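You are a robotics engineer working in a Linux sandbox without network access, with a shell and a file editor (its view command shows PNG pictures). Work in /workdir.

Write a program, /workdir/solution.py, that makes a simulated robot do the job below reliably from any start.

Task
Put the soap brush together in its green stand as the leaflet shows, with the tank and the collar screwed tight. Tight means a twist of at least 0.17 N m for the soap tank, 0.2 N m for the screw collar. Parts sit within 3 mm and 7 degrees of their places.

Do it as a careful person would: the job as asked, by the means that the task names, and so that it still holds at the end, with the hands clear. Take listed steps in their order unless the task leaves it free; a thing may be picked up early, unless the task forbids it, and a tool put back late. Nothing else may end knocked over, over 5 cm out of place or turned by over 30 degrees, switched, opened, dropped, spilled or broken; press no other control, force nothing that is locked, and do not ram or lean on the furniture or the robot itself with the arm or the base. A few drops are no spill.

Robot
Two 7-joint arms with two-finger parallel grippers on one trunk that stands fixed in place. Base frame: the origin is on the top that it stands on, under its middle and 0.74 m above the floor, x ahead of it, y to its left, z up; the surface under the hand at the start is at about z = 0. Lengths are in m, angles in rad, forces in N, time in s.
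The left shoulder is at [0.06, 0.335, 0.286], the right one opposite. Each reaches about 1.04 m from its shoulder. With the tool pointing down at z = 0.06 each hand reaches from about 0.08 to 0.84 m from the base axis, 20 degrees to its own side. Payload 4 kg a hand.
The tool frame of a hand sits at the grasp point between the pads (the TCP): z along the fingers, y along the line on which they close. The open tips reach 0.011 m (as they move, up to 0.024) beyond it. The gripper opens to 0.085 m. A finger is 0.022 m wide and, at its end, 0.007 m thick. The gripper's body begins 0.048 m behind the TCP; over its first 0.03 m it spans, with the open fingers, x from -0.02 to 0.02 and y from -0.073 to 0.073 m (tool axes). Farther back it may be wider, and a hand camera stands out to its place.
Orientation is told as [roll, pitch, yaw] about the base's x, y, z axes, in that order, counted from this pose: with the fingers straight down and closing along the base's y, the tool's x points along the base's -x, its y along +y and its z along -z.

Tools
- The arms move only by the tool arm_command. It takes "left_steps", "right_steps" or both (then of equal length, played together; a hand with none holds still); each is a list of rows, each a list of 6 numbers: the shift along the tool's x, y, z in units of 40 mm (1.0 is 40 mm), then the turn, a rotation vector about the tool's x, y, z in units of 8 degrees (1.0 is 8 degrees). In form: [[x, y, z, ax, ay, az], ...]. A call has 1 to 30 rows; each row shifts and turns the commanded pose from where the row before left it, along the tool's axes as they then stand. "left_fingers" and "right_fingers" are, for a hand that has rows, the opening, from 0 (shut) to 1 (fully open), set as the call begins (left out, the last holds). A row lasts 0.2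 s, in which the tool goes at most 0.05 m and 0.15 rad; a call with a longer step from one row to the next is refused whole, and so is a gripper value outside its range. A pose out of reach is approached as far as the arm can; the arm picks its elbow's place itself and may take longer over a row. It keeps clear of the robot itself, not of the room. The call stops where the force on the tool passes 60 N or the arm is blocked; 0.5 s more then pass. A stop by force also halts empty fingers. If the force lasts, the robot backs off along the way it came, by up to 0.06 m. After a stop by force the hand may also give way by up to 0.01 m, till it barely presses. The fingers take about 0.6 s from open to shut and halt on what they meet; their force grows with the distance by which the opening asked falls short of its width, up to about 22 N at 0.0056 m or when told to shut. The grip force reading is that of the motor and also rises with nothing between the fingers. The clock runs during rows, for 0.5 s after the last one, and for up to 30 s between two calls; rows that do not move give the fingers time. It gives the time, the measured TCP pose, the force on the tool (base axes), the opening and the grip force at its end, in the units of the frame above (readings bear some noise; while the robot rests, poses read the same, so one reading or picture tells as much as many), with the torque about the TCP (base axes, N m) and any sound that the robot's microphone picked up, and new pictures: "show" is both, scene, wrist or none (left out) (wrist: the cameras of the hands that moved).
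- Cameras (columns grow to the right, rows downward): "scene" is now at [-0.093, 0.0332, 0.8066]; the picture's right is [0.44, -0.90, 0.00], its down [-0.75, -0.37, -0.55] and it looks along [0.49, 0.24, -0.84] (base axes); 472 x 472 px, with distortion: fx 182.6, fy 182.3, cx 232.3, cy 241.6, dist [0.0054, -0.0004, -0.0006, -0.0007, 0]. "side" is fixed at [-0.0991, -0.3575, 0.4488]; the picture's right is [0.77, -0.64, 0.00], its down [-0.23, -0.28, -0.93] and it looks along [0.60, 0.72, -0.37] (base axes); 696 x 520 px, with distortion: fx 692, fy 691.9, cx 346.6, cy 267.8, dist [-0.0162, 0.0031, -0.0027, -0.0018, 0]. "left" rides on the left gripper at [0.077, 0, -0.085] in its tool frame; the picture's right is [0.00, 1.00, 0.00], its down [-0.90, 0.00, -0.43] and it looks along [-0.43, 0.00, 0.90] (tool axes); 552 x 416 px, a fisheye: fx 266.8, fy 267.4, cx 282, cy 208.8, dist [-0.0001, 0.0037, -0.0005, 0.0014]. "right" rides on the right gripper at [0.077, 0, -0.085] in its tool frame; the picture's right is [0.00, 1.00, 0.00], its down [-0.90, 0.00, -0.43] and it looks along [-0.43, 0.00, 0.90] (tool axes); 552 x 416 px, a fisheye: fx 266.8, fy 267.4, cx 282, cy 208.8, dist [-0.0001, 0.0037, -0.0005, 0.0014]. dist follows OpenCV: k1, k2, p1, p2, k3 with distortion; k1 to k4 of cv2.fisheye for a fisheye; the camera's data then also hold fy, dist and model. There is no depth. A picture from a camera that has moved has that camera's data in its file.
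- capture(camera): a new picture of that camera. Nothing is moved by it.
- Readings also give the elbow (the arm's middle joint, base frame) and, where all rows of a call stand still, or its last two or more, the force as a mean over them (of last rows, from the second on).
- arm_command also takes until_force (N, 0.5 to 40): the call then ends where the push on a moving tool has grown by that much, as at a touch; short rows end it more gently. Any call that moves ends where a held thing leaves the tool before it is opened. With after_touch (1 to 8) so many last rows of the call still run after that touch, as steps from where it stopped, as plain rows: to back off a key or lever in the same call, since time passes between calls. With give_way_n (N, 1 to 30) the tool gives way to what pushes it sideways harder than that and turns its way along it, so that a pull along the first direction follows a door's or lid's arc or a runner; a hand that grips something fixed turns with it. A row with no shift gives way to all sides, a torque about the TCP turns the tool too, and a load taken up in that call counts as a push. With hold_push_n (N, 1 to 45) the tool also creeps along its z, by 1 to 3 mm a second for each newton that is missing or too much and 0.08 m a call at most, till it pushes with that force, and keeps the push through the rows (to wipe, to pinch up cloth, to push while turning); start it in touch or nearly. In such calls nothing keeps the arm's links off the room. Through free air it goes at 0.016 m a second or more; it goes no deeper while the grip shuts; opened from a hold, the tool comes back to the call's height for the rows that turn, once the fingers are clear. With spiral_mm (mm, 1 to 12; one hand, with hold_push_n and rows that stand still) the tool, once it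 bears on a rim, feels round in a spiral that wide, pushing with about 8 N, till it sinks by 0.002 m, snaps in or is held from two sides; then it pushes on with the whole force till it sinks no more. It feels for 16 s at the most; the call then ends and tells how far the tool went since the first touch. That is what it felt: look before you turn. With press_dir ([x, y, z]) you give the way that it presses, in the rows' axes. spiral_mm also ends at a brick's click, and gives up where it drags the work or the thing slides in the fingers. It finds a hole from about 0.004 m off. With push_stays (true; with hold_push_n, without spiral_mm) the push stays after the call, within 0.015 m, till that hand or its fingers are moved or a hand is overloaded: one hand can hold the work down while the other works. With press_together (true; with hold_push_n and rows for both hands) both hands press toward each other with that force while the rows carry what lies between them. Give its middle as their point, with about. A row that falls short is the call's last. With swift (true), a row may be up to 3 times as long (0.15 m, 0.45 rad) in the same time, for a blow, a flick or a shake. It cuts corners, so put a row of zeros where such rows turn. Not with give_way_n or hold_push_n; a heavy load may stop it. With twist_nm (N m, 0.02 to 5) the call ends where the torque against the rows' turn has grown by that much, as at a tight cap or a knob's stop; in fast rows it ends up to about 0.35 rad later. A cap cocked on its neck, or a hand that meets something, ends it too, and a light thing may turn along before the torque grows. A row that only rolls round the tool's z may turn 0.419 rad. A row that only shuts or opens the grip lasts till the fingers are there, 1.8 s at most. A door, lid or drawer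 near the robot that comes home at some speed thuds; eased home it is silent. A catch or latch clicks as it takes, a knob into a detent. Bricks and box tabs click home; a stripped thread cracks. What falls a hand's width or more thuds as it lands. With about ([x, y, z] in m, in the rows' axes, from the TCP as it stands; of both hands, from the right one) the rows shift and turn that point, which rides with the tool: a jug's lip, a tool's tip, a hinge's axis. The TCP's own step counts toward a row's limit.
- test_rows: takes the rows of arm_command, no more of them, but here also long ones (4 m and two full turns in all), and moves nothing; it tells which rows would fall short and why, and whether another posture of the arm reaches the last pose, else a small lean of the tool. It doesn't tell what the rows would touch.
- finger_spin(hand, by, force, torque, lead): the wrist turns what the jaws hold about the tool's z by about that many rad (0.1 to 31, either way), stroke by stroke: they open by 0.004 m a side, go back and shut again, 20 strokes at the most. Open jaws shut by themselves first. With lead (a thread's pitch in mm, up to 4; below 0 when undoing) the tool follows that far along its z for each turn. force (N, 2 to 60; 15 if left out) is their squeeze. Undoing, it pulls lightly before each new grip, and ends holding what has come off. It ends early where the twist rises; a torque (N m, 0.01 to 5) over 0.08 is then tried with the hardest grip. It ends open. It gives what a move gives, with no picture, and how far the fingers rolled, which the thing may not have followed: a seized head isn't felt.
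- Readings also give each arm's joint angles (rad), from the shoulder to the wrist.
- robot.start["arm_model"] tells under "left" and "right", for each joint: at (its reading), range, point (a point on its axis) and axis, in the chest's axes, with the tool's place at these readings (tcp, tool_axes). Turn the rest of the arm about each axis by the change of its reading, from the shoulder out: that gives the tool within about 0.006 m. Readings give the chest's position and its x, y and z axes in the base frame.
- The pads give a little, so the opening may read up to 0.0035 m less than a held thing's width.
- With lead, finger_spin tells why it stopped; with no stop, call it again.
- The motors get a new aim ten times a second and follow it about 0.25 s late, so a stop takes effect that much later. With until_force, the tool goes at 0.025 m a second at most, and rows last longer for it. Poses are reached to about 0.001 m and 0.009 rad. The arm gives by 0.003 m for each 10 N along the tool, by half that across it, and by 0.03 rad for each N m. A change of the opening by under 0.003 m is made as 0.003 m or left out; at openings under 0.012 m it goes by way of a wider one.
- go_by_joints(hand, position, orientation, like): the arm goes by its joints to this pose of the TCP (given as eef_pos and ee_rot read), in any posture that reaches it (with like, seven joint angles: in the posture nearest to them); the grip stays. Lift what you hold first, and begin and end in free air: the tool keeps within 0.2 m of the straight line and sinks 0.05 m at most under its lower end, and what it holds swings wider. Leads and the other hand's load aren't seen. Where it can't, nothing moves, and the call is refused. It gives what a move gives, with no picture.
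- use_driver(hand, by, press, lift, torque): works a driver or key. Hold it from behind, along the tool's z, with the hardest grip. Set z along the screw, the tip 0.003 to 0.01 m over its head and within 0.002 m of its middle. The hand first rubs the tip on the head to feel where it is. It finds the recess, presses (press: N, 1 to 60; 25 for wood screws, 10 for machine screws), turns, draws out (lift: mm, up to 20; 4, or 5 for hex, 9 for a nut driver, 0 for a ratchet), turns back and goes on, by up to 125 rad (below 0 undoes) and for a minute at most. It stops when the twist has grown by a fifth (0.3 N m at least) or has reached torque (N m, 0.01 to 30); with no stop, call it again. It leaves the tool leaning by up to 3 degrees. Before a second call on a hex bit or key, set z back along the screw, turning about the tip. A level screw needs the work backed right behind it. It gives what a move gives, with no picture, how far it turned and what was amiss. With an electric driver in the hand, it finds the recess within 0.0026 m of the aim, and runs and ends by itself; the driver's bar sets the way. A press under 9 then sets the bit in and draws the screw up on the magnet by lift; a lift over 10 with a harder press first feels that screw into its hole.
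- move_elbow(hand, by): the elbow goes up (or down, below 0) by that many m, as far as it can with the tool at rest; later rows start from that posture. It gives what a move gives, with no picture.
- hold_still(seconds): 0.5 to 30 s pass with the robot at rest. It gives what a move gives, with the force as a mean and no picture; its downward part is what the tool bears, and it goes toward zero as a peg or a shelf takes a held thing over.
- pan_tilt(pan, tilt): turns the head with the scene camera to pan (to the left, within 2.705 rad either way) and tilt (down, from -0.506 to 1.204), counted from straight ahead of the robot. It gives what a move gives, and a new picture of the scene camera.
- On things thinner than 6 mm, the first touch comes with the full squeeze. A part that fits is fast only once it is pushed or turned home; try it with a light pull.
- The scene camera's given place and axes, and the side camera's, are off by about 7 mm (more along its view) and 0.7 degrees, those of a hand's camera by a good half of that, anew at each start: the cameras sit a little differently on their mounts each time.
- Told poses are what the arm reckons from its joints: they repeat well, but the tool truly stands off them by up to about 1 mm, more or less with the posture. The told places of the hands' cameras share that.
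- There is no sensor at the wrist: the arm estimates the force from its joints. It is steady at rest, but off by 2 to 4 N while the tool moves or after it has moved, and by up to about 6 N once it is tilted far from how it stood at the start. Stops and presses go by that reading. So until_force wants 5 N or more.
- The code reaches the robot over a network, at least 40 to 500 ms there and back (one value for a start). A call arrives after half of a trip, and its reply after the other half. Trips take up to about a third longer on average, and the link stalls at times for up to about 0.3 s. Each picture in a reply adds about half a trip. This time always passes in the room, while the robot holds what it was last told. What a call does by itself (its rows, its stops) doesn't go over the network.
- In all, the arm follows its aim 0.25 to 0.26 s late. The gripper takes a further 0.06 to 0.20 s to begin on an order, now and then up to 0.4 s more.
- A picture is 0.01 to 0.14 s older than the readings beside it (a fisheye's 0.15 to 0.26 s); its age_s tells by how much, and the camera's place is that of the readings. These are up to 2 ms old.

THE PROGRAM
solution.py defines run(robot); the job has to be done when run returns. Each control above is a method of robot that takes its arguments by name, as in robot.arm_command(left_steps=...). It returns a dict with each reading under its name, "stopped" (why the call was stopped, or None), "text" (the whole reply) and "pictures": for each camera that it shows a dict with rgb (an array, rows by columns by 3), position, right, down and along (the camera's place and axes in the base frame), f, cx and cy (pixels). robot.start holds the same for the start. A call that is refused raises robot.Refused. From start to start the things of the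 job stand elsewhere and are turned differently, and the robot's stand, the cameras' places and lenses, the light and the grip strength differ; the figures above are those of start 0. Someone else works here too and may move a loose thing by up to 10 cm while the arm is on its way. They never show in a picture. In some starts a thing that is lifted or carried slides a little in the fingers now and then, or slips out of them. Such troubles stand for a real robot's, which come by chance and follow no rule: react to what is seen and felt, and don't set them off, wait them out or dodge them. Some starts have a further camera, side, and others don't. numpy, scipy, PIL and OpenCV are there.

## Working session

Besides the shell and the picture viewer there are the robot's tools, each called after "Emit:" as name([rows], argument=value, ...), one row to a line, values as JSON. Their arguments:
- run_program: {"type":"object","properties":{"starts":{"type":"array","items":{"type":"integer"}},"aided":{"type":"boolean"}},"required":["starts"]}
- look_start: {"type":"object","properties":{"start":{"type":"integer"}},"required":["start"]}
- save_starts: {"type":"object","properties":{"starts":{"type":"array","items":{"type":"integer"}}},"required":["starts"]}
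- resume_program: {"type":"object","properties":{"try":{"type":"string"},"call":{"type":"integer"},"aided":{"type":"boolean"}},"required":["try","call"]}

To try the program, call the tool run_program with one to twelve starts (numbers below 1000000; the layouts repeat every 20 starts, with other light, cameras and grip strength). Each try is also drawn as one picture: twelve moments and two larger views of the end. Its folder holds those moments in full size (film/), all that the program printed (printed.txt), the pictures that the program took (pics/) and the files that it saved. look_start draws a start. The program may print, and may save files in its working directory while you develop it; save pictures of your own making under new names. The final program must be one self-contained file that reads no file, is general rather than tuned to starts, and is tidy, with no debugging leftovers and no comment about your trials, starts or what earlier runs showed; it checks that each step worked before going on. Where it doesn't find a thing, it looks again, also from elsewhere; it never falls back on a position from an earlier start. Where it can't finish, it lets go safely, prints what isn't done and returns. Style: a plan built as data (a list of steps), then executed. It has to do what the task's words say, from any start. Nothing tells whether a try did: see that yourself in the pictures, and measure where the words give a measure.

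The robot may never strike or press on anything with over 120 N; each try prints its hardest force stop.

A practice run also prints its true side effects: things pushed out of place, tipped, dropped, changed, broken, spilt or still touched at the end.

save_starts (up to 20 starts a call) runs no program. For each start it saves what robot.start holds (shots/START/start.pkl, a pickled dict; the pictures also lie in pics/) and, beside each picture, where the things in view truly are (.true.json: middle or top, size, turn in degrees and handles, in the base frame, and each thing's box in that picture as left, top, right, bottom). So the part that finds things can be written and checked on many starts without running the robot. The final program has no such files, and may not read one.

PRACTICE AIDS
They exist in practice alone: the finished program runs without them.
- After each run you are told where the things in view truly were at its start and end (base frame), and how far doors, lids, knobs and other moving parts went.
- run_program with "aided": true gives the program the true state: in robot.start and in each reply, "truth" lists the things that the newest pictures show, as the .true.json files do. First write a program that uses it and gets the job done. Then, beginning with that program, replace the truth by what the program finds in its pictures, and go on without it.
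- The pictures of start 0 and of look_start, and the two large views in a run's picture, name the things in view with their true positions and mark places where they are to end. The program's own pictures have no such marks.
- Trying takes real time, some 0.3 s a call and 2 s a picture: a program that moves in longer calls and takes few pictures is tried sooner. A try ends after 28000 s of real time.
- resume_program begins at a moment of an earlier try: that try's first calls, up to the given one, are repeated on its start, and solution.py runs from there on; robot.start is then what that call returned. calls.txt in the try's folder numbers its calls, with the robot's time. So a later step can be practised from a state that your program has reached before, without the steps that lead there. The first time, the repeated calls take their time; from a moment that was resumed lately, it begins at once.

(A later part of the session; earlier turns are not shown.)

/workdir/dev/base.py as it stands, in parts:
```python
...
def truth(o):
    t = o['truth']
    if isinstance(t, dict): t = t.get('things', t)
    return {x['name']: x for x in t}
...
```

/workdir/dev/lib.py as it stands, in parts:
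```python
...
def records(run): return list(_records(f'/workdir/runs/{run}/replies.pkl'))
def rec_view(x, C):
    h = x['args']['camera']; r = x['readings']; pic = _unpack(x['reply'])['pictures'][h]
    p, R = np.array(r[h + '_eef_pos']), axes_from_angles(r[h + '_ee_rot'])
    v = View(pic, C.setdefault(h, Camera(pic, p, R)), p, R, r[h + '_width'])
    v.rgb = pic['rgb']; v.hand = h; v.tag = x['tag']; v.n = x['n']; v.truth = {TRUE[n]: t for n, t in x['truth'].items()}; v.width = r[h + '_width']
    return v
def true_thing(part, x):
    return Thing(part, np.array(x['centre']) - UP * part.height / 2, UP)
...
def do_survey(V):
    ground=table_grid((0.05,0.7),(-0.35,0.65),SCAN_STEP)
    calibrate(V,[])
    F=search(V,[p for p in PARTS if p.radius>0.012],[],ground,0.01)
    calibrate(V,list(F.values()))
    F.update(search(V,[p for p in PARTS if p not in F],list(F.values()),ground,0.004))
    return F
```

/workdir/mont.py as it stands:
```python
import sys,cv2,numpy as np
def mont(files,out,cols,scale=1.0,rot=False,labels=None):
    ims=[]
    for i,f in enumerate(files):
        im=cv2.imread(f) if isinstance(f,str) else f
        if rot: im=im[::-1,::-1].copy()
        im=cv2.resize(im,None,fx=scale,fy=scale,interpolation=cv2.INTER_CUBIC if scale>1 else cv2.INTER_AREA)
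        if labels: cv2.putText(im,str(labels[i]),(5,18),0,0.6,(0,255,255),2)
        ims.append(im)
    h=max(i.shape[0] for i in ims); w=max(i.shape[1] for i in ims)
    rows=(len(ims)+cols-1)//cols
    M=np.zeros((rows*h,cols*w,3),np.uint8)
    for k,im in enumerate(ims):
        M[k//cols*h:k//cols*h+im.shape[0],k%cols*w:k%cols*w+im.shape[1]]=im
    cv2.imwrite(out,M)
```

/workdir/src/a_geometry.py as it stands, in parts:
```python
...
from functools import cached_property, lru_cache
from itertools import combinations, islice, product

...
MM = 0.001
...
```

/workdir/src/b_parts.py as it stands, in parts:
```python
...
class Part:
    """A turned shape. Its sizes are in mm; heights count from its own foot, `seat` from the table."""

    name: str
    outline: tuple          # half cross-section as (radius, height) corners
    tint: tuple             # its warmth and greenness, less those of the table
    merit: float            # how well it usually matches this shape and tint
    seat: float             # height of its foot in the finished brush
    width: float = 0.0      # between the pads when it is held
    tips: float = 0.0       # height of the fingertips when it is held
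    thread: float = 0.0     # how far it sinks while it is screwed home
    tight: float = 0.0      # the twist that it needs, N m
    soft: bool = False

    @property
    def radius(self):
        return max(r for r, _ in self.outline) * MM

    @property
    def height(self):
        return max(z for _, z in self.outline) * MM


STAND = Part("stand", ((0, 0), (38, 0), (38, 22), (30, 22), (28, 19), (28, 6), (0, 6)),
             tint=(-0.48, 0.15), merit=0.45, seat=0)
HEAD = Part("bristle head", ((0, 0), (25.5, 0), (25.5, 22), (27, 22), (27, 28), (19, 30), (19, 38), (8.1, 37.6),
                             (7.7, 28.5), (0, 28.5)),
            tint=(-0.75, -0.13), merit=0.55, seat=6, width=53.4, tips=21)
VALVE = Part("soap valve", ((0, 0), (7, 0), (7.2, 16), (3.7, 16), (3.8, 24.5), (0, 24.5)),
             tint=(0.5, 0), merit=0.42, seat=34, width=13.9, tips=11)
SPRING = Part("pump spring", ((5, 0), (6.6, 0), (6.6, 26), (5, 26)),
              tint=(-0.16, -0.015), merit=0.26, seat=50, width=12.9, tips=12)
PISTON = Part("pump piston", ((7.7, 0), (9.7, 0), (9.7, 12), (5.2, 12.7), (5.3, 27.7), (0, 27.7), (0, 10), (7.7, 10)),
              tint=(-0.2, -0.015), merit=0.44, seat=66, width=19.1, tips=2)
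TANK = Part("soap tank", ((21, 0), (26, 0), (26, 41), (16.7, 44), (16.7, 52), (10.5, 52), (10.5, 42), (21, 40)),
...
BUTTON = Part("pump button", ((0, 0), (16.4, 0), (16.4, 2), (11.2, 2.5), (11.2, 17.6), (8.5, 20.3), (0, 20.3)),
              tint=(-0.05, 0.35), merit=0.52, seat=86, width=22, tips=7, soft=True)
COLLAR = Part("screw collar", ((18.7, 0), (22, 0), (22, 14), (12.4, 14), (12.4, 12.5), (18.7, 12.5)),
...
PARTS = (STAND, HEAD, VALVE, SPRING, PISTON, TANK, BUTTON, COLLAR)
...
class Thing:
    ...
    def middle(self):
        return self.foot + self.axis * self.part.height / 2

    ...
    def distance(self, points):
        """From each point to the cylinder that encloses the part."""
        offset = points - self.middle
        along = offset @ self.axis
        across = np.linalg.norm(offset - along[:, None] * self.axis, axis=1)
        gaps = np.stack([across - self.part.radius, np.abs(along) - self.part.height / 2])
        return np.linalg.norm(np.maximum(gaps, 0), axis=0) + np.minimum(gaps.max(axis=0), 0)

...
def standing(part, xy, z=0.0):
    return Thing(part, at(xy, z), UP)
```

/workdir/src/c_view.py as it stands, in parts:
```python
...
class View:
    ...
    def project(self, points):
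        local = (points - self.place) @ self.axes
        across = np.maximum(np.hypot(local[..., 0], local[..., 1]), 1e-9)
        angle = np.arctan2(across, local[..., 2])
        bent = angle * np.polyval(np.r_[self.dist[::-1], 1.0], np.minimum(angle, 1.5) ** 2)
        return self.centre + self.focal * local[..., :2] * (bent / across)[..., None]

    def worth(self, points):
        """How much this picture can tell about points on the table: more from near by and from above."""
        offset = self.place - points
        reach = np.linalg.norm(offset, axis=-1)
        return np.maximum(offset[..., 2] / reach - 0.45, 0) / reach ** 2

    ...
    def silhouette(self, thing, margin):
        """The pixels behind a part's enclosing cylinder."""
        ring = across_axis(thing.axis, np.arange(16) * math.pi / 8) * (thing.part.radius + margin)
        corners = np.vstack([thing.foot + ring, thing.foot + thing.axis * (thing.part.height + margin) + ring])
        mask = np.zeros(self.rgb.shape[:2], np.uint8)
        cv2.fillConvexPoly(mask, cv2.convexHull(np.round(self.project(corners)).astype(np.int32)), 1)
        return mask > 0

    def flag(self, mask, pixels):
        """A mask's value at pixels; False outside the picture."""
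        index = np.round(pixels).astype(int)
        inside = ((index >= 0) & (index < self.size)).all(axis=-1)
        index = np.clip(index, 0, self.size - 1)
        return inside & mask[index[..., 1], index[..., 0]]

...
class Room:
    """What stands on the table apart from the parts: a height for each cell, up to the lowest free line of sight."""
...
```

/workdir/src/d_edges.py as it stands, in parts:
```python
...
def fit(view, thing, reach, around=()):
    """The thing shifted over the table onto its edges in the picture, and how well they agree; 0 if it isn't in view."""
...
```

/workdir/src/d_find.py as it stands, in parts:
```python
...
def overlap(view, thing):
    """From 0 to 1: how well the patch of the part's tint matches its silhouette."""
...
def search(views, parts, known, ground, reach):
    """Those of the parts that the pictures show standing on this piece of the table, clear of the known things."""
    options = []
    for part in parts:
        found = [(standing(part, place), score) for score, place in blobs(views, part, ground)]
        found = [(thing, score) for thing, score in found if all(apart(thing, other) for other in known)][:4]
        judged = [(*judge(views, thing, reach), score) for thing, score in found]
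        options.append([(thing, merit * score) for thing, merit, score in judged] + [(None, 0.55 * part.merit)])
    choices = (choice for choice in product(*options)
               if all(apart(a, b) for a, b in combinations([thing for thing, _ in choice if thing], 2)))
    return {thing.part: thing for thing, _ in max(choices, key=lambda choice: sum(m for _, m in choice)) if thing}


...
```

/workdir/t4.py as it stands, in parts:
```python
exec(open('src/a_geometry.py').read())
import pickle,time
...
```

```bash
cd /workdir && grep -h -B6 -A3 SLID runs/026_*/log.txt | cut -c1-220 | grep -E "INHAND|SLID|SEAT" ; grep -h INHAND runs/02[1-6]_*/log.txt | awk '{print}' | wc -l; grep -h "SEAT\|TROUBLE" runs/026_*/log.txt | cut -c1-150; python - <<'E'
exec(open('/workdir/dev/lib.py').read())
for s in (1,2,3,7):
    print(s,[x['tag'] for x in records(f'026_start{s}') if x['name']=='capture'][-3:])
E
```

```text
INHAND aside pump piston [ 0.3 -0.4 -1.9] 0 0.0188
INHAND over pump piston [ 0.1  0.7 -1.9] 0 0.0188
SLID pump piston
SEAT pump piston [0.6]
162
SEAT bristle head [0.5]
SEAT soap valve [-0.3]
SEAT pump spring [0.1]
SEAT pump piston [-0.5]
SEAT soap tank [0.2]
TROUBLE it found no way there; nothing moved
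SEAT bristle head [-0.0]
SEAT soap valve [0.0]
SEAT pump spring [-0.6]
SEAT pump piston [-0.5]
SEAT soap tank [0.6]
TROUBLE no clear way for the left arm
SEAT bristle head [-0.1]
SEAT soap valve [-1.3]
SEAT pump spring [-0.3]
SEAT pump piston [0.6]
SEAT soap tank [0.1]
SEAT pump button [0.2]
SEAT screw collar [-0.3]
SEAT bristle head [0.1]
SEAT soap valve [0.5]
SEAT pump spring [-0.6]
SEAT pump piston [-0.4]
SEAT soap tank [0.2]
SEAT pump button [0.1]
SEAT screw collar [-0.3]
1 ['lifted pump button', 'trouble', 'trouble']
2 ['after soap tank', 'trouble', 'trouble']
3 ['holder stroke screw collar', 'turner after screw collar', 'holder after screw collar']
7 ['holder stroke screw collar', 'turner after screw collar', 'holder after screw collar']
```

```bash
cd /workdir && cat dev/p13.py; cat dev/p12.py; grep -n "STROKE 1[12]" -A14 runs/026_start3/log.txt | cut -c1-200 | head -70
```

```text
exec(open('/workdir/dev/lib.py').read())
import dataclasses
from scipy.optimize import minimize
D={p:[] for p in PARTS}
for s in (1,2,3,7):
    C={}; R=[x for x in records(f'026_start{s}') if x['name']=='capture']
    V=[rec_view(x,C) for x in R if x['tag']=='survey']; F=do_survey(V)
    for x in R:
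        tag=x['tag'].split()[0]
        if tag not in('hover','close','aside','gripped','lifted'): continue
        p=[q for q in PARTS if x['tag'].endswith(q.name)][0]
        v=rec_view(x,C); tt=lambda q:true_thing(q,v.truth[q])
        if tag in('close','hover'): t,a=fit(v,tt(p),0.008); D[p].append((v,t,False)); continue
        if tag=='gripped': load=(v.tool.T@(t.foot-v.tcp)*[1,0,1],v.tool.T@UP); continue
        D[p].append((v,Thing(p,v.tcp+v.tool@load[0],v.tool@load[1]),True))
def sk_for(v,t,held):
    P,Dr=visible_marks(v,t)
    k=np.abs((P-v.tcp)@v.tool[:,1])<v.opening/2-0.3*MM if held else np.ones(len(P),bool)
    return Sketch(v,P[k],Dr[k],v.lens)
for p in (BUTTON,HEAD,COLLAR,TANK):
    out=np.array(p.outline,float)
    for it in range(3):
        q=dataclasses.replace(p,outline=tuple(map(tuple,out))); acc=np.zeros((len(out),13,13)); tot=[]
        for v,t,held in D[p]:
            t=Thing(q,t.foot,t.axis); sk=sk_for(v,t,held)
            if not len(sk.points): print("empty",v.tag,v.n,t,v.tcp,v.opening); continue
            o,a=best_offset(sk,2); tot.append(a)
            rel=sk.points-t.foot; z=rel@t.axis; rad=rel-z[:,None]*t.axis; r=np.linalg.norm(rad,axis=1)
            fl=sk.flow([unit(rad)*MM,t.axis*MM]); G=lattice(6)*0.2
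            ac,al=sk.slopes(sk.pixels+o+np.tensordot(G,fl,1)); S=np.log1p(ac/(4+al))
            for k,(rr,zz) in enumerate(out):
                m=(np.abs(r*1000-rr)<0.01)&(np.abs(z*1000-zz)<0.01); acc[k]+=S[:,m].sum(1).reshape(13,13)
        for k in range(len(out)):
            if acc[k].max()>100:
                G=lattice(6)*0.2; sc=acc[k].ravel()/acc[k].max()-0.05*(G**2).sum(1); out[k]+=G[np.argmax(sc)]*0.7
        print(p.name,np.mean(tot).round(3),out.round(1).tolist())
exec(open('/workdir/dev/lib.py').read())
ims=[]
for s in (2,3,7):
    C={}; R=[x for x in records(f'026_start{s}') if x['name']=='capture']
    V=[rec_view(x,C) for x in R if x['tag']=='survey']; F=do_survey(V)
    for x in R:
        tag=x['tag'].split()[0]
        if tag not in('close','aside','gripped'): continue
        p=[q for q in PARTS if x['tag'].endswith(q.name)][0]
        if p not in (VALVE,SPRING,PISTON): continue
        v=rec_view(x,C); tt=lambda q:true_thing(q,v.truth[q])
        if tag=='close': t,a=fit(v,tt(p),0.008); continue
        if tag=='gripped': load=(v.tool.T@(t.foot-v.tcp)*[1,0,1],v.tool.T@UP); continue
        h=Thing(p,v.tcp+v.tool@load[0],v.tool@load[1]); P,D=visible_marks(v,h)
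        v.rgb=np.clip(v.rgb*1.6,0,255).astype(np.uint8)
        ims+=[crop(v,h.middle,40,5)[:,60:-60],crop(v,h.middle,40,5,[(v.project(P),(0,255,255))])[:,60:-60]]
mont(ims,'/workdir/m.png',6)
V,T=survey_views(12); F=do_survey(V)
for p in PARTS: print(p.name,T[p].foot,np.round((F[p].foot-T[p].foot)*1000,1))
272:STROKE 11 585
273-208 t333 arm l 2 fingers=0.748 364.2 136.2 86.7 r 0.003 -0.002 -1.55 F -1.2 -1.0 0.7 Tz 0.19 w 0.0644 0.1 q3 0.047   head(364,136,25,35,0)
274-209 t336 arm l 7  364.0 136.0 86.7 r 0.0 -0.002 -0.764 F -1.5 0.7 1.6 Tz 0.18 w 0.0644 0.1 q3 0.284   
275-210 t337 arm l 2 fingers=0 364.1 136.0 86.8 r 0.002 -0.002 -0.764 F -0.9 0.8 1.9 Tz 0.2 w 0.0512 42.6 q3 0.286   
276-211 t340 arm l 12 nm=0.25 364.1 136.2 86.3 r 0.0 0.0 -1.666 F 0.4 -0.4 4.7 Tz 0.08 w 0.0512 42.4 q3 0.021   head(364,136,25,34,0) valve(365,136,46,-100,0) tank(364,136,61,162,0)
277:STROKE 12 637
278-212 t341 arm l 2 fingers=0.748 364.2 136.1 85.4 r 0.0 0.0 -1.666 F 1.1 -0.2 2.5 Tz 0.09 w 0.0634 0.0 q3 0.021   head(364,136,25,35,0) valve(365,136,47,-100,0)
279-213 t343 arm l 7  364.4 136.5 86.6 r 0.001 -0.002 -0.765 F 1.1 -0.4 0.9 Tz 0.15 w 0.0634 0.0 q3 0.271   
280-214 t345 arm l 2 fingers=0 364.1 136.3 86.7 r 0.0 -0.002 -0.766 F 0.7 -0.7 1.4 Tz 0.09 w 0.0521 42.7 q3 0.271   head(364,137,25,34,0) tank(364,136,61,161,0)
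281-215 t348 arm l 12 nm=0.25 364.3 136.3 86.3 r 0.0 -0.002 -1.666 F -1.8 1.5 4.6 Tz 0.08 w 0.0521 42.6 q3 0.03   head(364,136,25,34,0) valve(365,136,46,-100,0) tank(364,136,60,110,0)
282-STROKE 13 688
283-216 t350 arm l 2 fingers=0.748 364.2 136.2 85.1 r 0.0 -0.002 -1.666 F -1.0 1.3 1.1 Tz 0.07 w 0.064 0.1 q3 0.028   valve(365,136,47,-100,0)
284-217 t352 arm l 7  364.2 136.1 86.2 r 0.002 -0.004 -0.763 F -1.5 -1.0 -1.8 Tz 0.04 w 0.064 0.2 q3 0.281   
285-218 t353 arm l 2 fingers=0 363.8 136.5 86.4 r 0.002 -0.004 -0.766 F -2.6 -0.8 -1.6 Tz 0.04 w 0.0521 42.1 q3 0.279   
286-219 t356 arm l 12 nm=0.25 364.0 136.4 86.3 r 0.001 -0.004 -1.042 F -1.3 1.4 0.2 Tz 0.0 w 0.0521 42.0 q3 0.206 STOP in row 5 (left hand): the torque grew by the amount asked  tank(364,136,60,94,0)
287-TWIST [-0.11 -0.09  0.  ] [ 0.81  0.4  -0.23]
288-220 t360 arm l 30 nm=0.3 364.2 136.5 86.2 r 0.0 -0.004 -1.19 F -1.7 0.1 -0.2 Tz 0.14 w 0.0521 41.8 q3 0.166 STOP in row 12 (left hand): the torque grew by the amount asked  stand(365,136,11,129,0)
289-TWIST2 [ 0.   -0.17  0.14] [ 0.81  0.35 -0.46]
290-STROKE 14 712
291-221 t362 arm l 2 fingers=0.748 364.2 136.5 86.2 r 0.0 -0.004 -1.19 F -1.4 0.3 -0.3 Tz 0.16 w 0.0637 0.1 q3 0.166   spring(365,137,63,-100,0)
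--
455:STROKE 11 615
456-351 t588 arm l 2 fingers=0.653 364.9 136.2 103.1 r -0.002 -0.005 -1.664 F -1.1 -1.0 1.8 Tz 0.26 w 0.0554 0.0 q3 -0.077   spring(365,137,63,-99,0)
457-352 t590 arm l 7  365.3 136.8 103.8 r 0.0 -0.005 -0.761 F -0.4 -2.1 0.5 Tz -0.03 w 0.0554 0.0 q3 0.157   
458-353 t592 arm l 2 fingers=0 365.1 136.5 103.9 r -0.002 -0.005 -0.763 F -0.2 -1.9 2.7 Tz -0.05 w 0.0439 42.4 q3 0.155   
459-354 t597 arm l 12 nm=0.25 364.8 136.1 103.8 r -0.002 -0.005 -1.665 F -1.0 -0.4 3.5 Tz -0.1 w 0.0439 42.6 q3 -0.08   spring(365,137,63,-100,0) collar(365,137,86,131,0)
460:STROKE 12 666
461-355 t598 arm l 2 fingers=0.653 364.9 136.0 102.5 r 0.007 -0.004 -1.665 F -0.8 -1.5 1.4 Tz -0.11 w 0.0561 0.1 q3 -0.073   spring(365,137,63,-99,0)
462-356 t600 arm l 7  365.1 136.9 102.9 r 0.0 -0.003 -0.764 F 1.8 0.2 1.5 Tz -0.07 w 0.0561 0.0 q3 0.168   
463-357 t602 arm l 2 fingers=0 365.0 136.6 103.3 r 0.0 -0.004 -0.766 F 1.3 0.6 1.7 Tz -0.16 w 0.0436 42.3 q3 0.166   spring(365,137,63,-100,0) button(365,136,96,-33,0)
464-358 t604 arm l 12 nm=0.25 364.9 136.6 103.2 r 0.0 -0.004 -0.901 F 0.6 -0.9 2.0 Tz 0.12 w 0.0436 42.9 q3 0.134 STOP in row 4 (left hand): the torque grew by the amount asked  spring(365,137,63,-99,
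465-TWIST [0.2  0.29 0.12] [ 0.7   0.32 -0.29]
466-359 t611 arm l 30 nm=0.3 365.0 136.5 103.1 r -0.002 -0.002 -1.339 F -2.1 -0.7 0.8 Tz 0.02 w 0.0436 42.5 q3 0.021   spring(365,137,63,-100,0) collar(365,137,86,98,0)
467-360 t612 arm l 1 nm=0.3 365.0 136.5 103.1 r -0.002 -0.002 -1.351 F -1.6 -1.0 0.7 Tz -0.03 w 0.0436 42.2 q3 0.017   
468-TWIST2 [ 0.24  0.   -0.03] [ 0.82  0.38 -0.34]
469-STROKE 13 700
470-361 t613 arm l 2 fingers=0.653 365.0 136.5 103.0 r -0.002 -0.002 -1.351 F -1.6 -1.0 0.6 Tz -0.09 w 0.0554 0.1 q3 0.019   
471-362 t615 arm l 5  365.0 136.6 103.4 r 0.0 0.0 -0.766 F 1.7 -1.9 1.0 Tz 0.08 w 0.0554 0.0 q3 0.195   
472-363 t617 arm l 2 fingers=0 365.1 136.5 103.4 r 0.0 0.0 -0.768 F 1.7 -1.8 1.1 Tz 0.08 w 0.0436 42.0 q3 0.195   
473-364 t619 arm l 12 nm=0.25 365.1 136.4 103.3 r -0.002 0.0 -1.155 F -0.8 -0.4 0.2 Tz -0.01 w 0.0436 42.7 q3 0.065 STOP in row 7 (left hand): the torque grew by the amount asked  collar(365,137,86,75
474-TWIST [-0.01  0.07 -0.01] [ 0.72  0.41 -0.11]
```

```bash
cd /workdir && python - <<'E'
import re
s=open('src/b_parts.py').read()
for a,b in [("merit=0.45, seat=0","least=0.2, seat=0"),("merit=0.55","least=0.3"),("merit=0.42","least=0.11"),("merit=0.26","least=0.16"),("merit=0.44","least=0.25"),("merit=0.45","least=0.25"),("merit=0.52, seat=86","least=0.22, seat=86"),("merit=0.52","least=0.3"),
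 ("    merit: float            # how well it usually matches this shape and tint","    least: float            # a poorer match of this shape and tint is something else")]:
    assert a in s,a; s=s.replace(a,b)
open('src/b_parts.py','w').write(s)
s=open('src/d_find.py').read(); s=s.replace("0.55 * part.merit","part.least"); open('src/d_find.py','w').write(s)
s=open('src/a_geometry.py').read(); s=s.replace("combinations, islice, product","combinations, product"); open('src/a_geometry.py','w').write(s)
E
cat > dev/p16.py <<'E'
exec(open('/workdir/dev/lib.py').read())
from collections import defaultdict
pres=defaultdict(list); absent=defaultdict(list); rng=np.random.default_rng(0)
for s in (1,2,3,7):
    C={}; R=[x for x in records(f'026_start{s}') if x['name']=='capture']
    V=[rec_view(x,C) for x in R if x['tag']=='survey']; F=do_survey(V); room=Room(V,F.values())
    for x in R:
        tag=x['tag'].split()[0]
        if tag not in('hover','close','after'): continue
        p=[q for q in PARTS if x['tag'].endswith(q.name)][0]; k=PARTS.index(p)
        v=rec_view(x,C); T={q:true_thing(q,t) for q,t in v.truth.items()}
        if tag=='after':
            base=T[STAND].foot
            seat=lambda q,sunk=0:standing(q,base,(q.seat+q.thread*(q is p or PARTS.index(q)>k))*MM)
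            st=[seat(q) for q in PARTS[:k+1]]; row=[]
            for j in (k-1,k,k+1):
                if j>7: continue
                q=PARTS[j]; f,a=fit(v,seat(q),0.003,st[:j]); row.append('%s %.2f*%.2f'%(q.name.split()[-1],a,overlap(v,f)))
            print(s,'after',' | '.join(row)); continue
        for q in PARTS[k:]:
            t=T[q]
            if v.worth(t.middle)>2.5 and v.usable[v.silhouette(t,0)].mean()>0.9 and v.flag(v.usable,v.project(t.middle)):
                f,a=fit(v,t,0.004); pres[q].append((round(a*overlap(v,f),2),round(a,2),s,x['n'],round(float(v.worth(t.middle)),1)))
            for i in range(12):
                t=standing(q,v.tcp[:2]+rng.uniform(-0.13,0.13,2))
                if v.worth(t.middle)>2.5 and v.flag(v.usable,v.project(t.middle)) and v.usable[v.silhouette(t,0)].mean()>0.9 and all(o.distance(t.middle[None])[0]>q.radius for o in T.values()) and room.distance(t.middle[None])[0]>q.radius:
                    f,a=fit(v,t,0.004); absent[q].append((round(a*overlap(v,f),2),round(a,2)))
for q in PARTS[1:]: print(q.name,len(pres[q]),[tuple(map(float,x)) for x in sorted(pres[q])[:4]],'absent',len(absent[q]),[tuple(map(float,x)) for x in sorted(absent[q])[-4:]])
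E
time python dev/p16.py
```

```text
1 after stand 0.69*0.32 | head 0.82*0.91 | valve 0.38*0.00
1 after head 0.76*0.83 | valve 0.80*0.71 | spring 0.29*0.00
1 after valve 0.51*0.14 | spring 0.58*0.67 | piston 0.47*0.45
1 after spring 0.39*0.38 | piston 0.77*0.81 | tank 0.32*0.53
1 after piston 0.57*0.33 | tank 0.73*0.82 | button 0.42*0.00
2 after stand 0.55*0.33 | head 0.68*0.90 | valve 0.40*0.00
2 after head 0.61*0.79 | valve 0.71*0.70 | spring 0.20*0.00
2 after valve 0.38*0.19 | spring 0.67*0.58 | piston 0.27*0.44
2 after spring 0.53*0.43 | piston 0.77*0.60 | tank 0.27*0.49
2 after piston 0.54*0.39 | tank 0.72*0.77 | button 0.37*0.00
3 after stand 0.59*0.31 | head 0.64*0.89 | valve 0.37*0.00
3 after head 0.63*0.75 | valve 0.72*0.70 | spring 0.25*0.00
3 after valve 0.51*0.22 | spring 0.81*0.55 | piston 0.32*0.45
3 after spring 0.31*0.39 | piston 0.71*0.48 | tank 0.23*0.48
3 after piston 0.62*0.28 | tank 0.63*0.68 | button 0.43*0.00
3 after tank 0.65*0.45 | button 0.84*0.92 | collar 0.52*0.35
3 after button 0.60*0.51 | collar 0.94*0.62
7 after stand 0.65*0.27 | head 0.75*0.87 | valve 0.34*0.00
7 after head 0.75*0.70 | valve 0.68*0.65 | spring 0.32*0.00
7 after valve 0.47*0.12 | spring 0.63*0.41 | piston 0.36*0.35
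7 after spring 0.32*0.36 | piston 0.73*0.78 | tank 0.26*0.47
7 after piston 0.57*0.36 | tank 0.69*0.72 | button 0.37*0.00
7 after tank 0.67*0.45 | button 0.73*0.91 | collar 0.36*0.13
7 after button 0.55*0.55 | collar 0.93*0.63
bristle head 8 [(0.62, 0.69, 7.0, 35.0, 18.3), (0.68, 0.75, 2.0, 36.0, 16.3), (0.7, 0.77, 1.0, 35.0, 17.8), (0.7, 0.77, 3.0, 33.0, 15.7)] absent 34 [(0.0, 0.09), (0.0, 0.12), (0.0, 0.14), (0.0, 0.18)]
soap valve 10 [(0.45, 0.69, 2.0, 34.0, 7.1), (0.47, 0.69, 2.0, 36.0, 7.9), (0.51, 0.7, 2.0, 53.0, 11.6), (0.55, 0.66, 2.0, 55.0, 16.5)] absent 115 [(0.0, 0.2), (0.0, 0.22), (0.0, 0.23), (0.0, 0.3)]
pump spring 11 [(0.38, 0.72, 2.0, 74.0, 16.3), (0.39, 0.57, 7.0, 76.0, 18.5), (0.41, 0.66, 2.0, 72.0, 11.6), (0.45, 0.53, 3.0, 71.0, 16.0)] absent 171 [(0.03, 0.23), (0.03, 0.28), (0.03, 0.41), (0.04, 0.11)]
pump piston 19 [(0.16, 0.58, 2.0, 92.0, 11.4), (0.18, 0.69, 2.0, 94.0, 16.3), (0.46, 0.67, 7.0, 95.0, 12.6), (0.49, 0.58, 3.0, 50.0, 4.6)] absent 209 [(0.02, 0.22), (0.03, 0.11), (0.03, 0.26), (0.03, 0.35)]
soap tank 20 [(0.53, 0.64, 2.0, 112.0, 10.6), (0.59, 0.7, 3.0, 112.0, 11.1), (0.6, 0.69, 2.0, 72.0, 11.8), (0.61, 0.7, 7.0, 115.0, 11.8)] absent 183 [(0.01, 0.08), (0.01, 0.1), (0.02, 0.09), (0.03, 0.16)]
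pump button 10 [(0.0, 0.0, 3.0, 112.0, 4.8), (0.7, 0.73, 7.0, 242.0, 18.8), (0.74, 0.78, 3.0, 240.0, 12.2), (0.75, 0.78, 1.0, 229.0, 18.5)] absent 279 [(0.0, 0.18), (0.0, 0.2), (0.0, 0.29), (0.1, 0.3)]
screw collar 16 [(0.75, 0.83, 7.0, 97.0, 29.3), (0.78, 0.83, 7.0, 263.0, 19.4), (0.78, 0.86, 2.0, 94.0, 4.3), (0.79, 0.9, 7.0, 35.0, 4.0)] absent 279 [(0.0, 0.19), (0.01, 0.04), (0.01, 0.07), (0.02, 0.07)]/workdir/dev/p16.py:22: RuntimeWarning: Mean of empty slice.
  if v.worth(t.middle)>2.5 and v.usable[v.silhouette(t,0)].mean()>0.9 and v.flag(v.usable,v.project(t.middle)):
numpy/_core/_methods.py:144: RuntimeWarning: invalid value encountered in scalar divide
  ret = ret.dtype.type(ret / rcount)

real	0m26.741s
user	0m26.647s
sys	0m0.536s
```

```bash
cd /workdir && tail -12 runs/026_start1/log.txt | cut -c1-260; grep -h "SCREWPLAN" runs/026_start2/log.txt | cut -c1-200; tail -5 runs/026_start2/log.txt | cut -c1-200; grep -h "INHAND gripped" runs/026_start[37]/log.txt; python - <<'E'
exec(open('/workdir/dev/lib.py').read())
R=records('026_start1')
for i,x in enumerate(R):
    if x['reply'] is None:
        print(x['args']); r=R[i-1]['readings']; print({k:v for k,v in r.items() if 'joint' in k or 'pos' in k})
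for x in records('026_start3'):
    if x['reply'] and x['reply'].get('stopped'): print(x['reply']['stopped']); break
print(set(x['reply']['stopped'][12:] for s in (1,2,3,7) for x in records(f'026_start{s}') if x['reply'] and x['reply'].get('stopped')).__len__())
E
```

```text
231 t409 arm l 2 fingers=0.218 263.3 62.0 30.4 r 0.003 -0.005 2.099 F 0.3 0.4 1.0 Tz -0.08 w 0.0204 4.1 q3 -0.834  ['stops so far: 1, the hardest at 69 N'] button(263,62,10,-56,0)
232 PIC left gripped pump button wall 745 
INHAND gripped pump button [-0.5  0.9  0. ] 0 0.0204
233 t410 arm l 2  264.7 62.3 105.6 r 0.0 -0.002 2.099 F 0.7 -1.7 -1.3 Tz -0.14 w 0.0204 3.5 q3 -1.042  ['stops so far: 1, the hardest at 69 N'] button(265,62,85,-56,0)
234 PIC left lifted pump button wall 749 button(264,61,85,-56,0)
INHAND lifted pump button [0.4 1.9 0.2] 0 0.0204
235 t413 go_ l 0  264.2 62.9 169.6 r -0.002 0.0 2.098 F 1.7 -0.4 -1.3 Tz -0.08 w 0.0204 4.3 q3 -1.098  ['stops so far: 1, the hardest at 69 N'] button(265,62,150,-56,0)
236 t416 go_ l 0  414.2 -55.5 209.5 r -0.091 0.58 2.283 F -0.5 -0.6 -1.2 Tz 0.1 w 0.0204 3.8 q3 -0.771  ['stops so far: 1, the hardest at 69 N'] button(424,-63,193,-45,34)
237 go_by_joints REFUSED it found no way there; nothing moved
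TROUBLE it found no way there; nothing moved
238 PIC left trouble wall 763 
239 PIC right trouble wall 764 button(423,-63,193,-45,34)
SCREWPLAN 0.028739940142882496 left 2.094 0 0.064 0.031 0.039 0.16 [0.78, 0.88, 0.0, 1.87, -2.89, -1.56, 0.1]
SCREWPLAN 0.022886770910047045 left 2.269 0 0.06 0.025 0.052 0.11 [0.66, 0.89, 0.0, 1.83, -2.94, -1.6, 0.09]
SCREWPLAN 0.019004816030585122 left 2.443 0 0.045 0.021 0.052 0.05 [0.55, 0.9, 0.0, 1.79, -3.0, -1.63, 0.07]
SCREWPLAN 0.016345528193668517 left 1.92 0 0.061 0.04 0.017 0.21 [0.9, 0.87, 0.0, 1.93, -2.84, -1.52, 0.11]
132 t203 go_ r 0  329.8 -480.1 340.0 r -0.003 -0.002 1.738 F 0.2 2.0 -0.7 Tz 0.11 w 0.0675 0.0 q3 0.099   
133 t204 arm l 2 fingers=1 329.8 639.7 339.9 r 0.002 0.002 -1.738 F -0.2 -0.7 -0.1 Tz -0.02 w 0.0851 0.1 q3 0.016   
TROUBLE no clear way for the left arm
134 PIC left trouble wall 299 
135 PIC right trouble wall 300 
INHAND gripped bristle head [0. 0. 0.] 0 0.0535
INHAND gripped soap valve [-0.   0.  -0.5] 0 0.0139
INHAND gripped pump spring [0. 0. 0.] 0 0.0129
INHAND gripped pump piston [ 0. -0.  0.] 0 0.0188
INHAND gripped soap tank [0. 0. 0.] 0 0.0515
INHAND gripped pump button [0. 0. 0.] 0 0.0201
INHAND gripped screw collar [ 0. -0.  0.] 0 0.0432
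INHAND gripped bristle head [ 0.  0. -0.] 0 0.0541
INHAND gripped soap valve [-0.7  0.7 -0.5] 1 0.0141
INHAND gripped pump spring [0.7 0.7 0. ] 0 0.0128
INHAND gripped pump piston [-0.3  1.   0. ] 0 0.0192
INHAND gripped soap tank [0. 0. 0.] 0 0.0515
INHAND gripped pump button [-1.   0.3  0. ] 0 0.02
INHAND gripped screw collar [0. 0. 0.] 0 0.0435
{'hand': 'left', 'position': [0.4028909111077238, -0.15132979962464332, 0.2533071458749898], 'orientation': [0.2088713927487711, 0.8042555295507055, 2.333648707325819], 'like': [0.46507993164814676, 0.39800508707708926, -0.521, 1.9844848024419166, -1.324904011374529, -0.029205281264032656, 1.3665164882945082]}
{'left_eef_pos': [0.4142, -0.0555, 0.2095], 'left_joint angles': [0.307, 0.422, -0.771, 2.012, -1.995, -0.473, 2.059], 'right_eef_pos': [0.3301, -0.4801, 0.3402], 'right_joint angles': [-0.401, -0.002, 0.11, 1.754, 0.0, 1.391, -0.885]}
stopped in row 13 (left hand): the force on the tool changed by as much as was asked; the commanded pose now lies on the row's line, as far along as the tool got
26
```

```bash
cd /workdir && grep -n "hardest" runs/026_start1/log.txt | head -1 | cut -c1-300; n=$(grep -n "hardest" runs/026_start1/log.txt | head -1 | cut -d: -f1); sed -n "$((n-8)),$((n+12))p" runs/026_start1/log.txt | cut -c1-210;  python - <<'E'
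exec(open('/workdir/dev/lib.py').read())
R=records('026_start1')
for x in R[208:236]:
    if x['name']=='go_by_joints': h=x['args']['hand']; print(x['n'],h,np.round(x['args']['like'],2),x['readings'][h+'_joint angles'],x['reply']['stopped'])
E
```

```text
288:224 t396 go_ l 0  741.4 45.6 450.8 r 1.279 0.635 -1.679 F -8.9 4.5 -2.2 Tz -0.19 w 0.0824 0.0 q3 -0.026 STOP (left hand): the force on the tool passed its limit at 69 N (the readings are from after the stop) ['stops so far: 1, the hardest at 69 N'] 
216 t382 go_ r 0  445.3 -258.2 290.1 r 0.005 0.002 3.047 F 0.3 -0.1 0.7 Tz 0.11 w 0.0636 0.0 q3 -0.012   piston(355,30,80,25,0)
217 t384 go_ r 0  329.9 -480.3 340.4 r 0.0 -0.002 1.742 F -0.6 -0.2 1.5 Tz -0.02 w 0.0636 0.0 q3 0.112   
218 t386 arm l 2 fingers=1 352.9 27.0 42.6 r 0.002 1.187 -2.292 F -1.1 -0.1 0.9 Tz -0.25 w 0.0852 0.0 q3 0.01   
219 t387 arm l 1  339.9 12.0 42.9 r 0.003 1.187 -2.29 F -0.9 0.0 0.3 Tz -0.23 w 0.0852 0.0 q3 -0.003   
220 t388 arm l 3  339.3 12.0 147.0 r 0.002 1.182 -2.293 F -1.2 -0.8 -1.1 Tz -0.18 w 0.0852 0.1 q3 -0.024   
221 PIC left holder after soap tank wall 715 
222 t391 go_ l 0  339.4 11.9 340.6 r -0.002 1.18 -2.299 F -1.4 -0.1 0.2 Tz -0.17 w 0.0852 0.1 q3 -0.045   
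223 t394 go_ l 0  628.2 19.4 389.5 r 1.031 0.805 -1.573 F -1.4 -0.8 -1.6 Tz -0.15 w 0.0852 0.1 q3 -0.023   
224 t396 go_ l 0  741.4 45.6 450.8 r 1.279 0.635 -1.679 F -8.9 4.5 -2.2 Tz -0.19 w 0.0824 0.0 q3 -0.026 STOP (left hand): the force on the tool passed its limit at 69 N (the readings are from after the stop) ['
SCREWED soap tank 720 {'name': 'soap tank', 'centre': [0.355, 0.03, 0.06], 'size': [0.052, 0.052, 0.052], 'yaw': 81.0, 'tilt': 0, 'foot_top_z': [0.034, 0.086]}
CHOOSE pump button ('left', 0.0) [[0.017, 5.236, 0.131], [0.018, 5.498, -0.006]]
225 t398 arm l 2 fingers=0.565 736.0 48.7 446.1 r 1.249 0.632 -1.672 F -24.8 8.6 -0.4 Tz 0.62 w 0.0576 13.0 q3 -0.031  ['stops so far: 1, the hardest at 69 N'] 
226 t400 go_ l 0  729.3 25.1 455.2 r 1.239 0.677 -1.78 F -6.9 -4.7 0.6 Tz 0.21 w 0.0516 2.5 q3 -0.044 STOP (left hand): the held thing left the tool ['stops so far: 1, the hardest at 69 N'] 
227 PIC left hover pump button wall 729 
228 t405 arm l 17  263.6 61.6 55.9 r 0.002 -0.005 2.098 F 0.5 -0.5 0.6 Tz -0.14 w 0.0484 0.0 q3 -0.908  ['stops so far: 1, the hardest at 69 N'] 
229 PIC left close pump button wall 737 
230 t407 arm l 1 force=8 263.2 62.0 30.3 r 0.003 -0.007 2.099 F 0.3 0.2 0.9 Tz -0.09 w 0.0484 0.0 q3 -0.834  ['stops so far: 1, the hardest at 69 N'] 
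231 t409 arm l 2 fingers=0.218 263.3 62.0 30.4 r 0.003 -0.005 2.099 F 0.3 0.4 1.0 Tz -0.08 w 0.0204 4.1 q3 -0.834  ['stops so far: 1, the hardest at 69 N'] button(263,62,10,-56,0)
232 PIC left gripped pump button wall 745 
INHAND gripped pump button [-0.5  0.9  0. ] 0 0.0204
233 t410 arm l 2  264.7 62.3 105.6 r 0.0 -0.002 2.099 F 0.7 -1.7 -1.3 Tz -0.14 w 0.0204 3.5 q3 -1.042  ['stops so far: 1, the hardest at 69 N'] button(265,62,85,-56,0)
215 right [ 0.85  0.45 -0.04  1.56  0.02  1.13  0.32] [0.85, 0.452, -0.044, 1.564, 0.021, 1.129, 0.318] None
216 right [ 0.17  0.23 -0.02  1.66  0.01  1.26 -0.28] [0.175, 0.223, -0.012, 1.662, 0.009, 1.257, -0.283] None
217 right [-0.51 -0.    0.    1.75  0.    1.39 -0.89] [-0.401, -0.002, 0.112, 1.754, -0.002, 1.391, -0.885] None
222 left [ 1.39  0.69 -0.02  1.4  -2.27 -1.9   0.79] [1.377, 0.684, -0.045, 1.4, -2.262, -1.911, 0.784] None
223 left [ 0.94  0.6  -0.02  1.42 -1.81 -1.24  0.52] [0.937, 0.599, -0.023, 1.414, -1.815, -1.241, 0.52] None
224 left [ 0.49  0.51 -0.01  1.43 -1.36 -0.57  0.26] [0.656, 0.504, -0.026, 1.503, -1.422, -0.735, 0.264] stopped (left hand): the force on the tool passed its limit at 69 N (the readings are from after the stop); the commanded pose is now the measured one
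226 left [ 0.75  0.45 -0.02  1.71 -0.99 -0.28  0.25] [0.66, 0.476, -0.044, 1.51, -1.449, -0.688, 0.361] stopped (left hand): the held thing left the tool; the commanded pose is now the measured one
235 left [ 0.14  0.45 -1.04  2.04 -2.65 -0.93  2.74] [0.11, 0.478, -1.098, 2.04, -2.608, -0.942, 2.691] None
```

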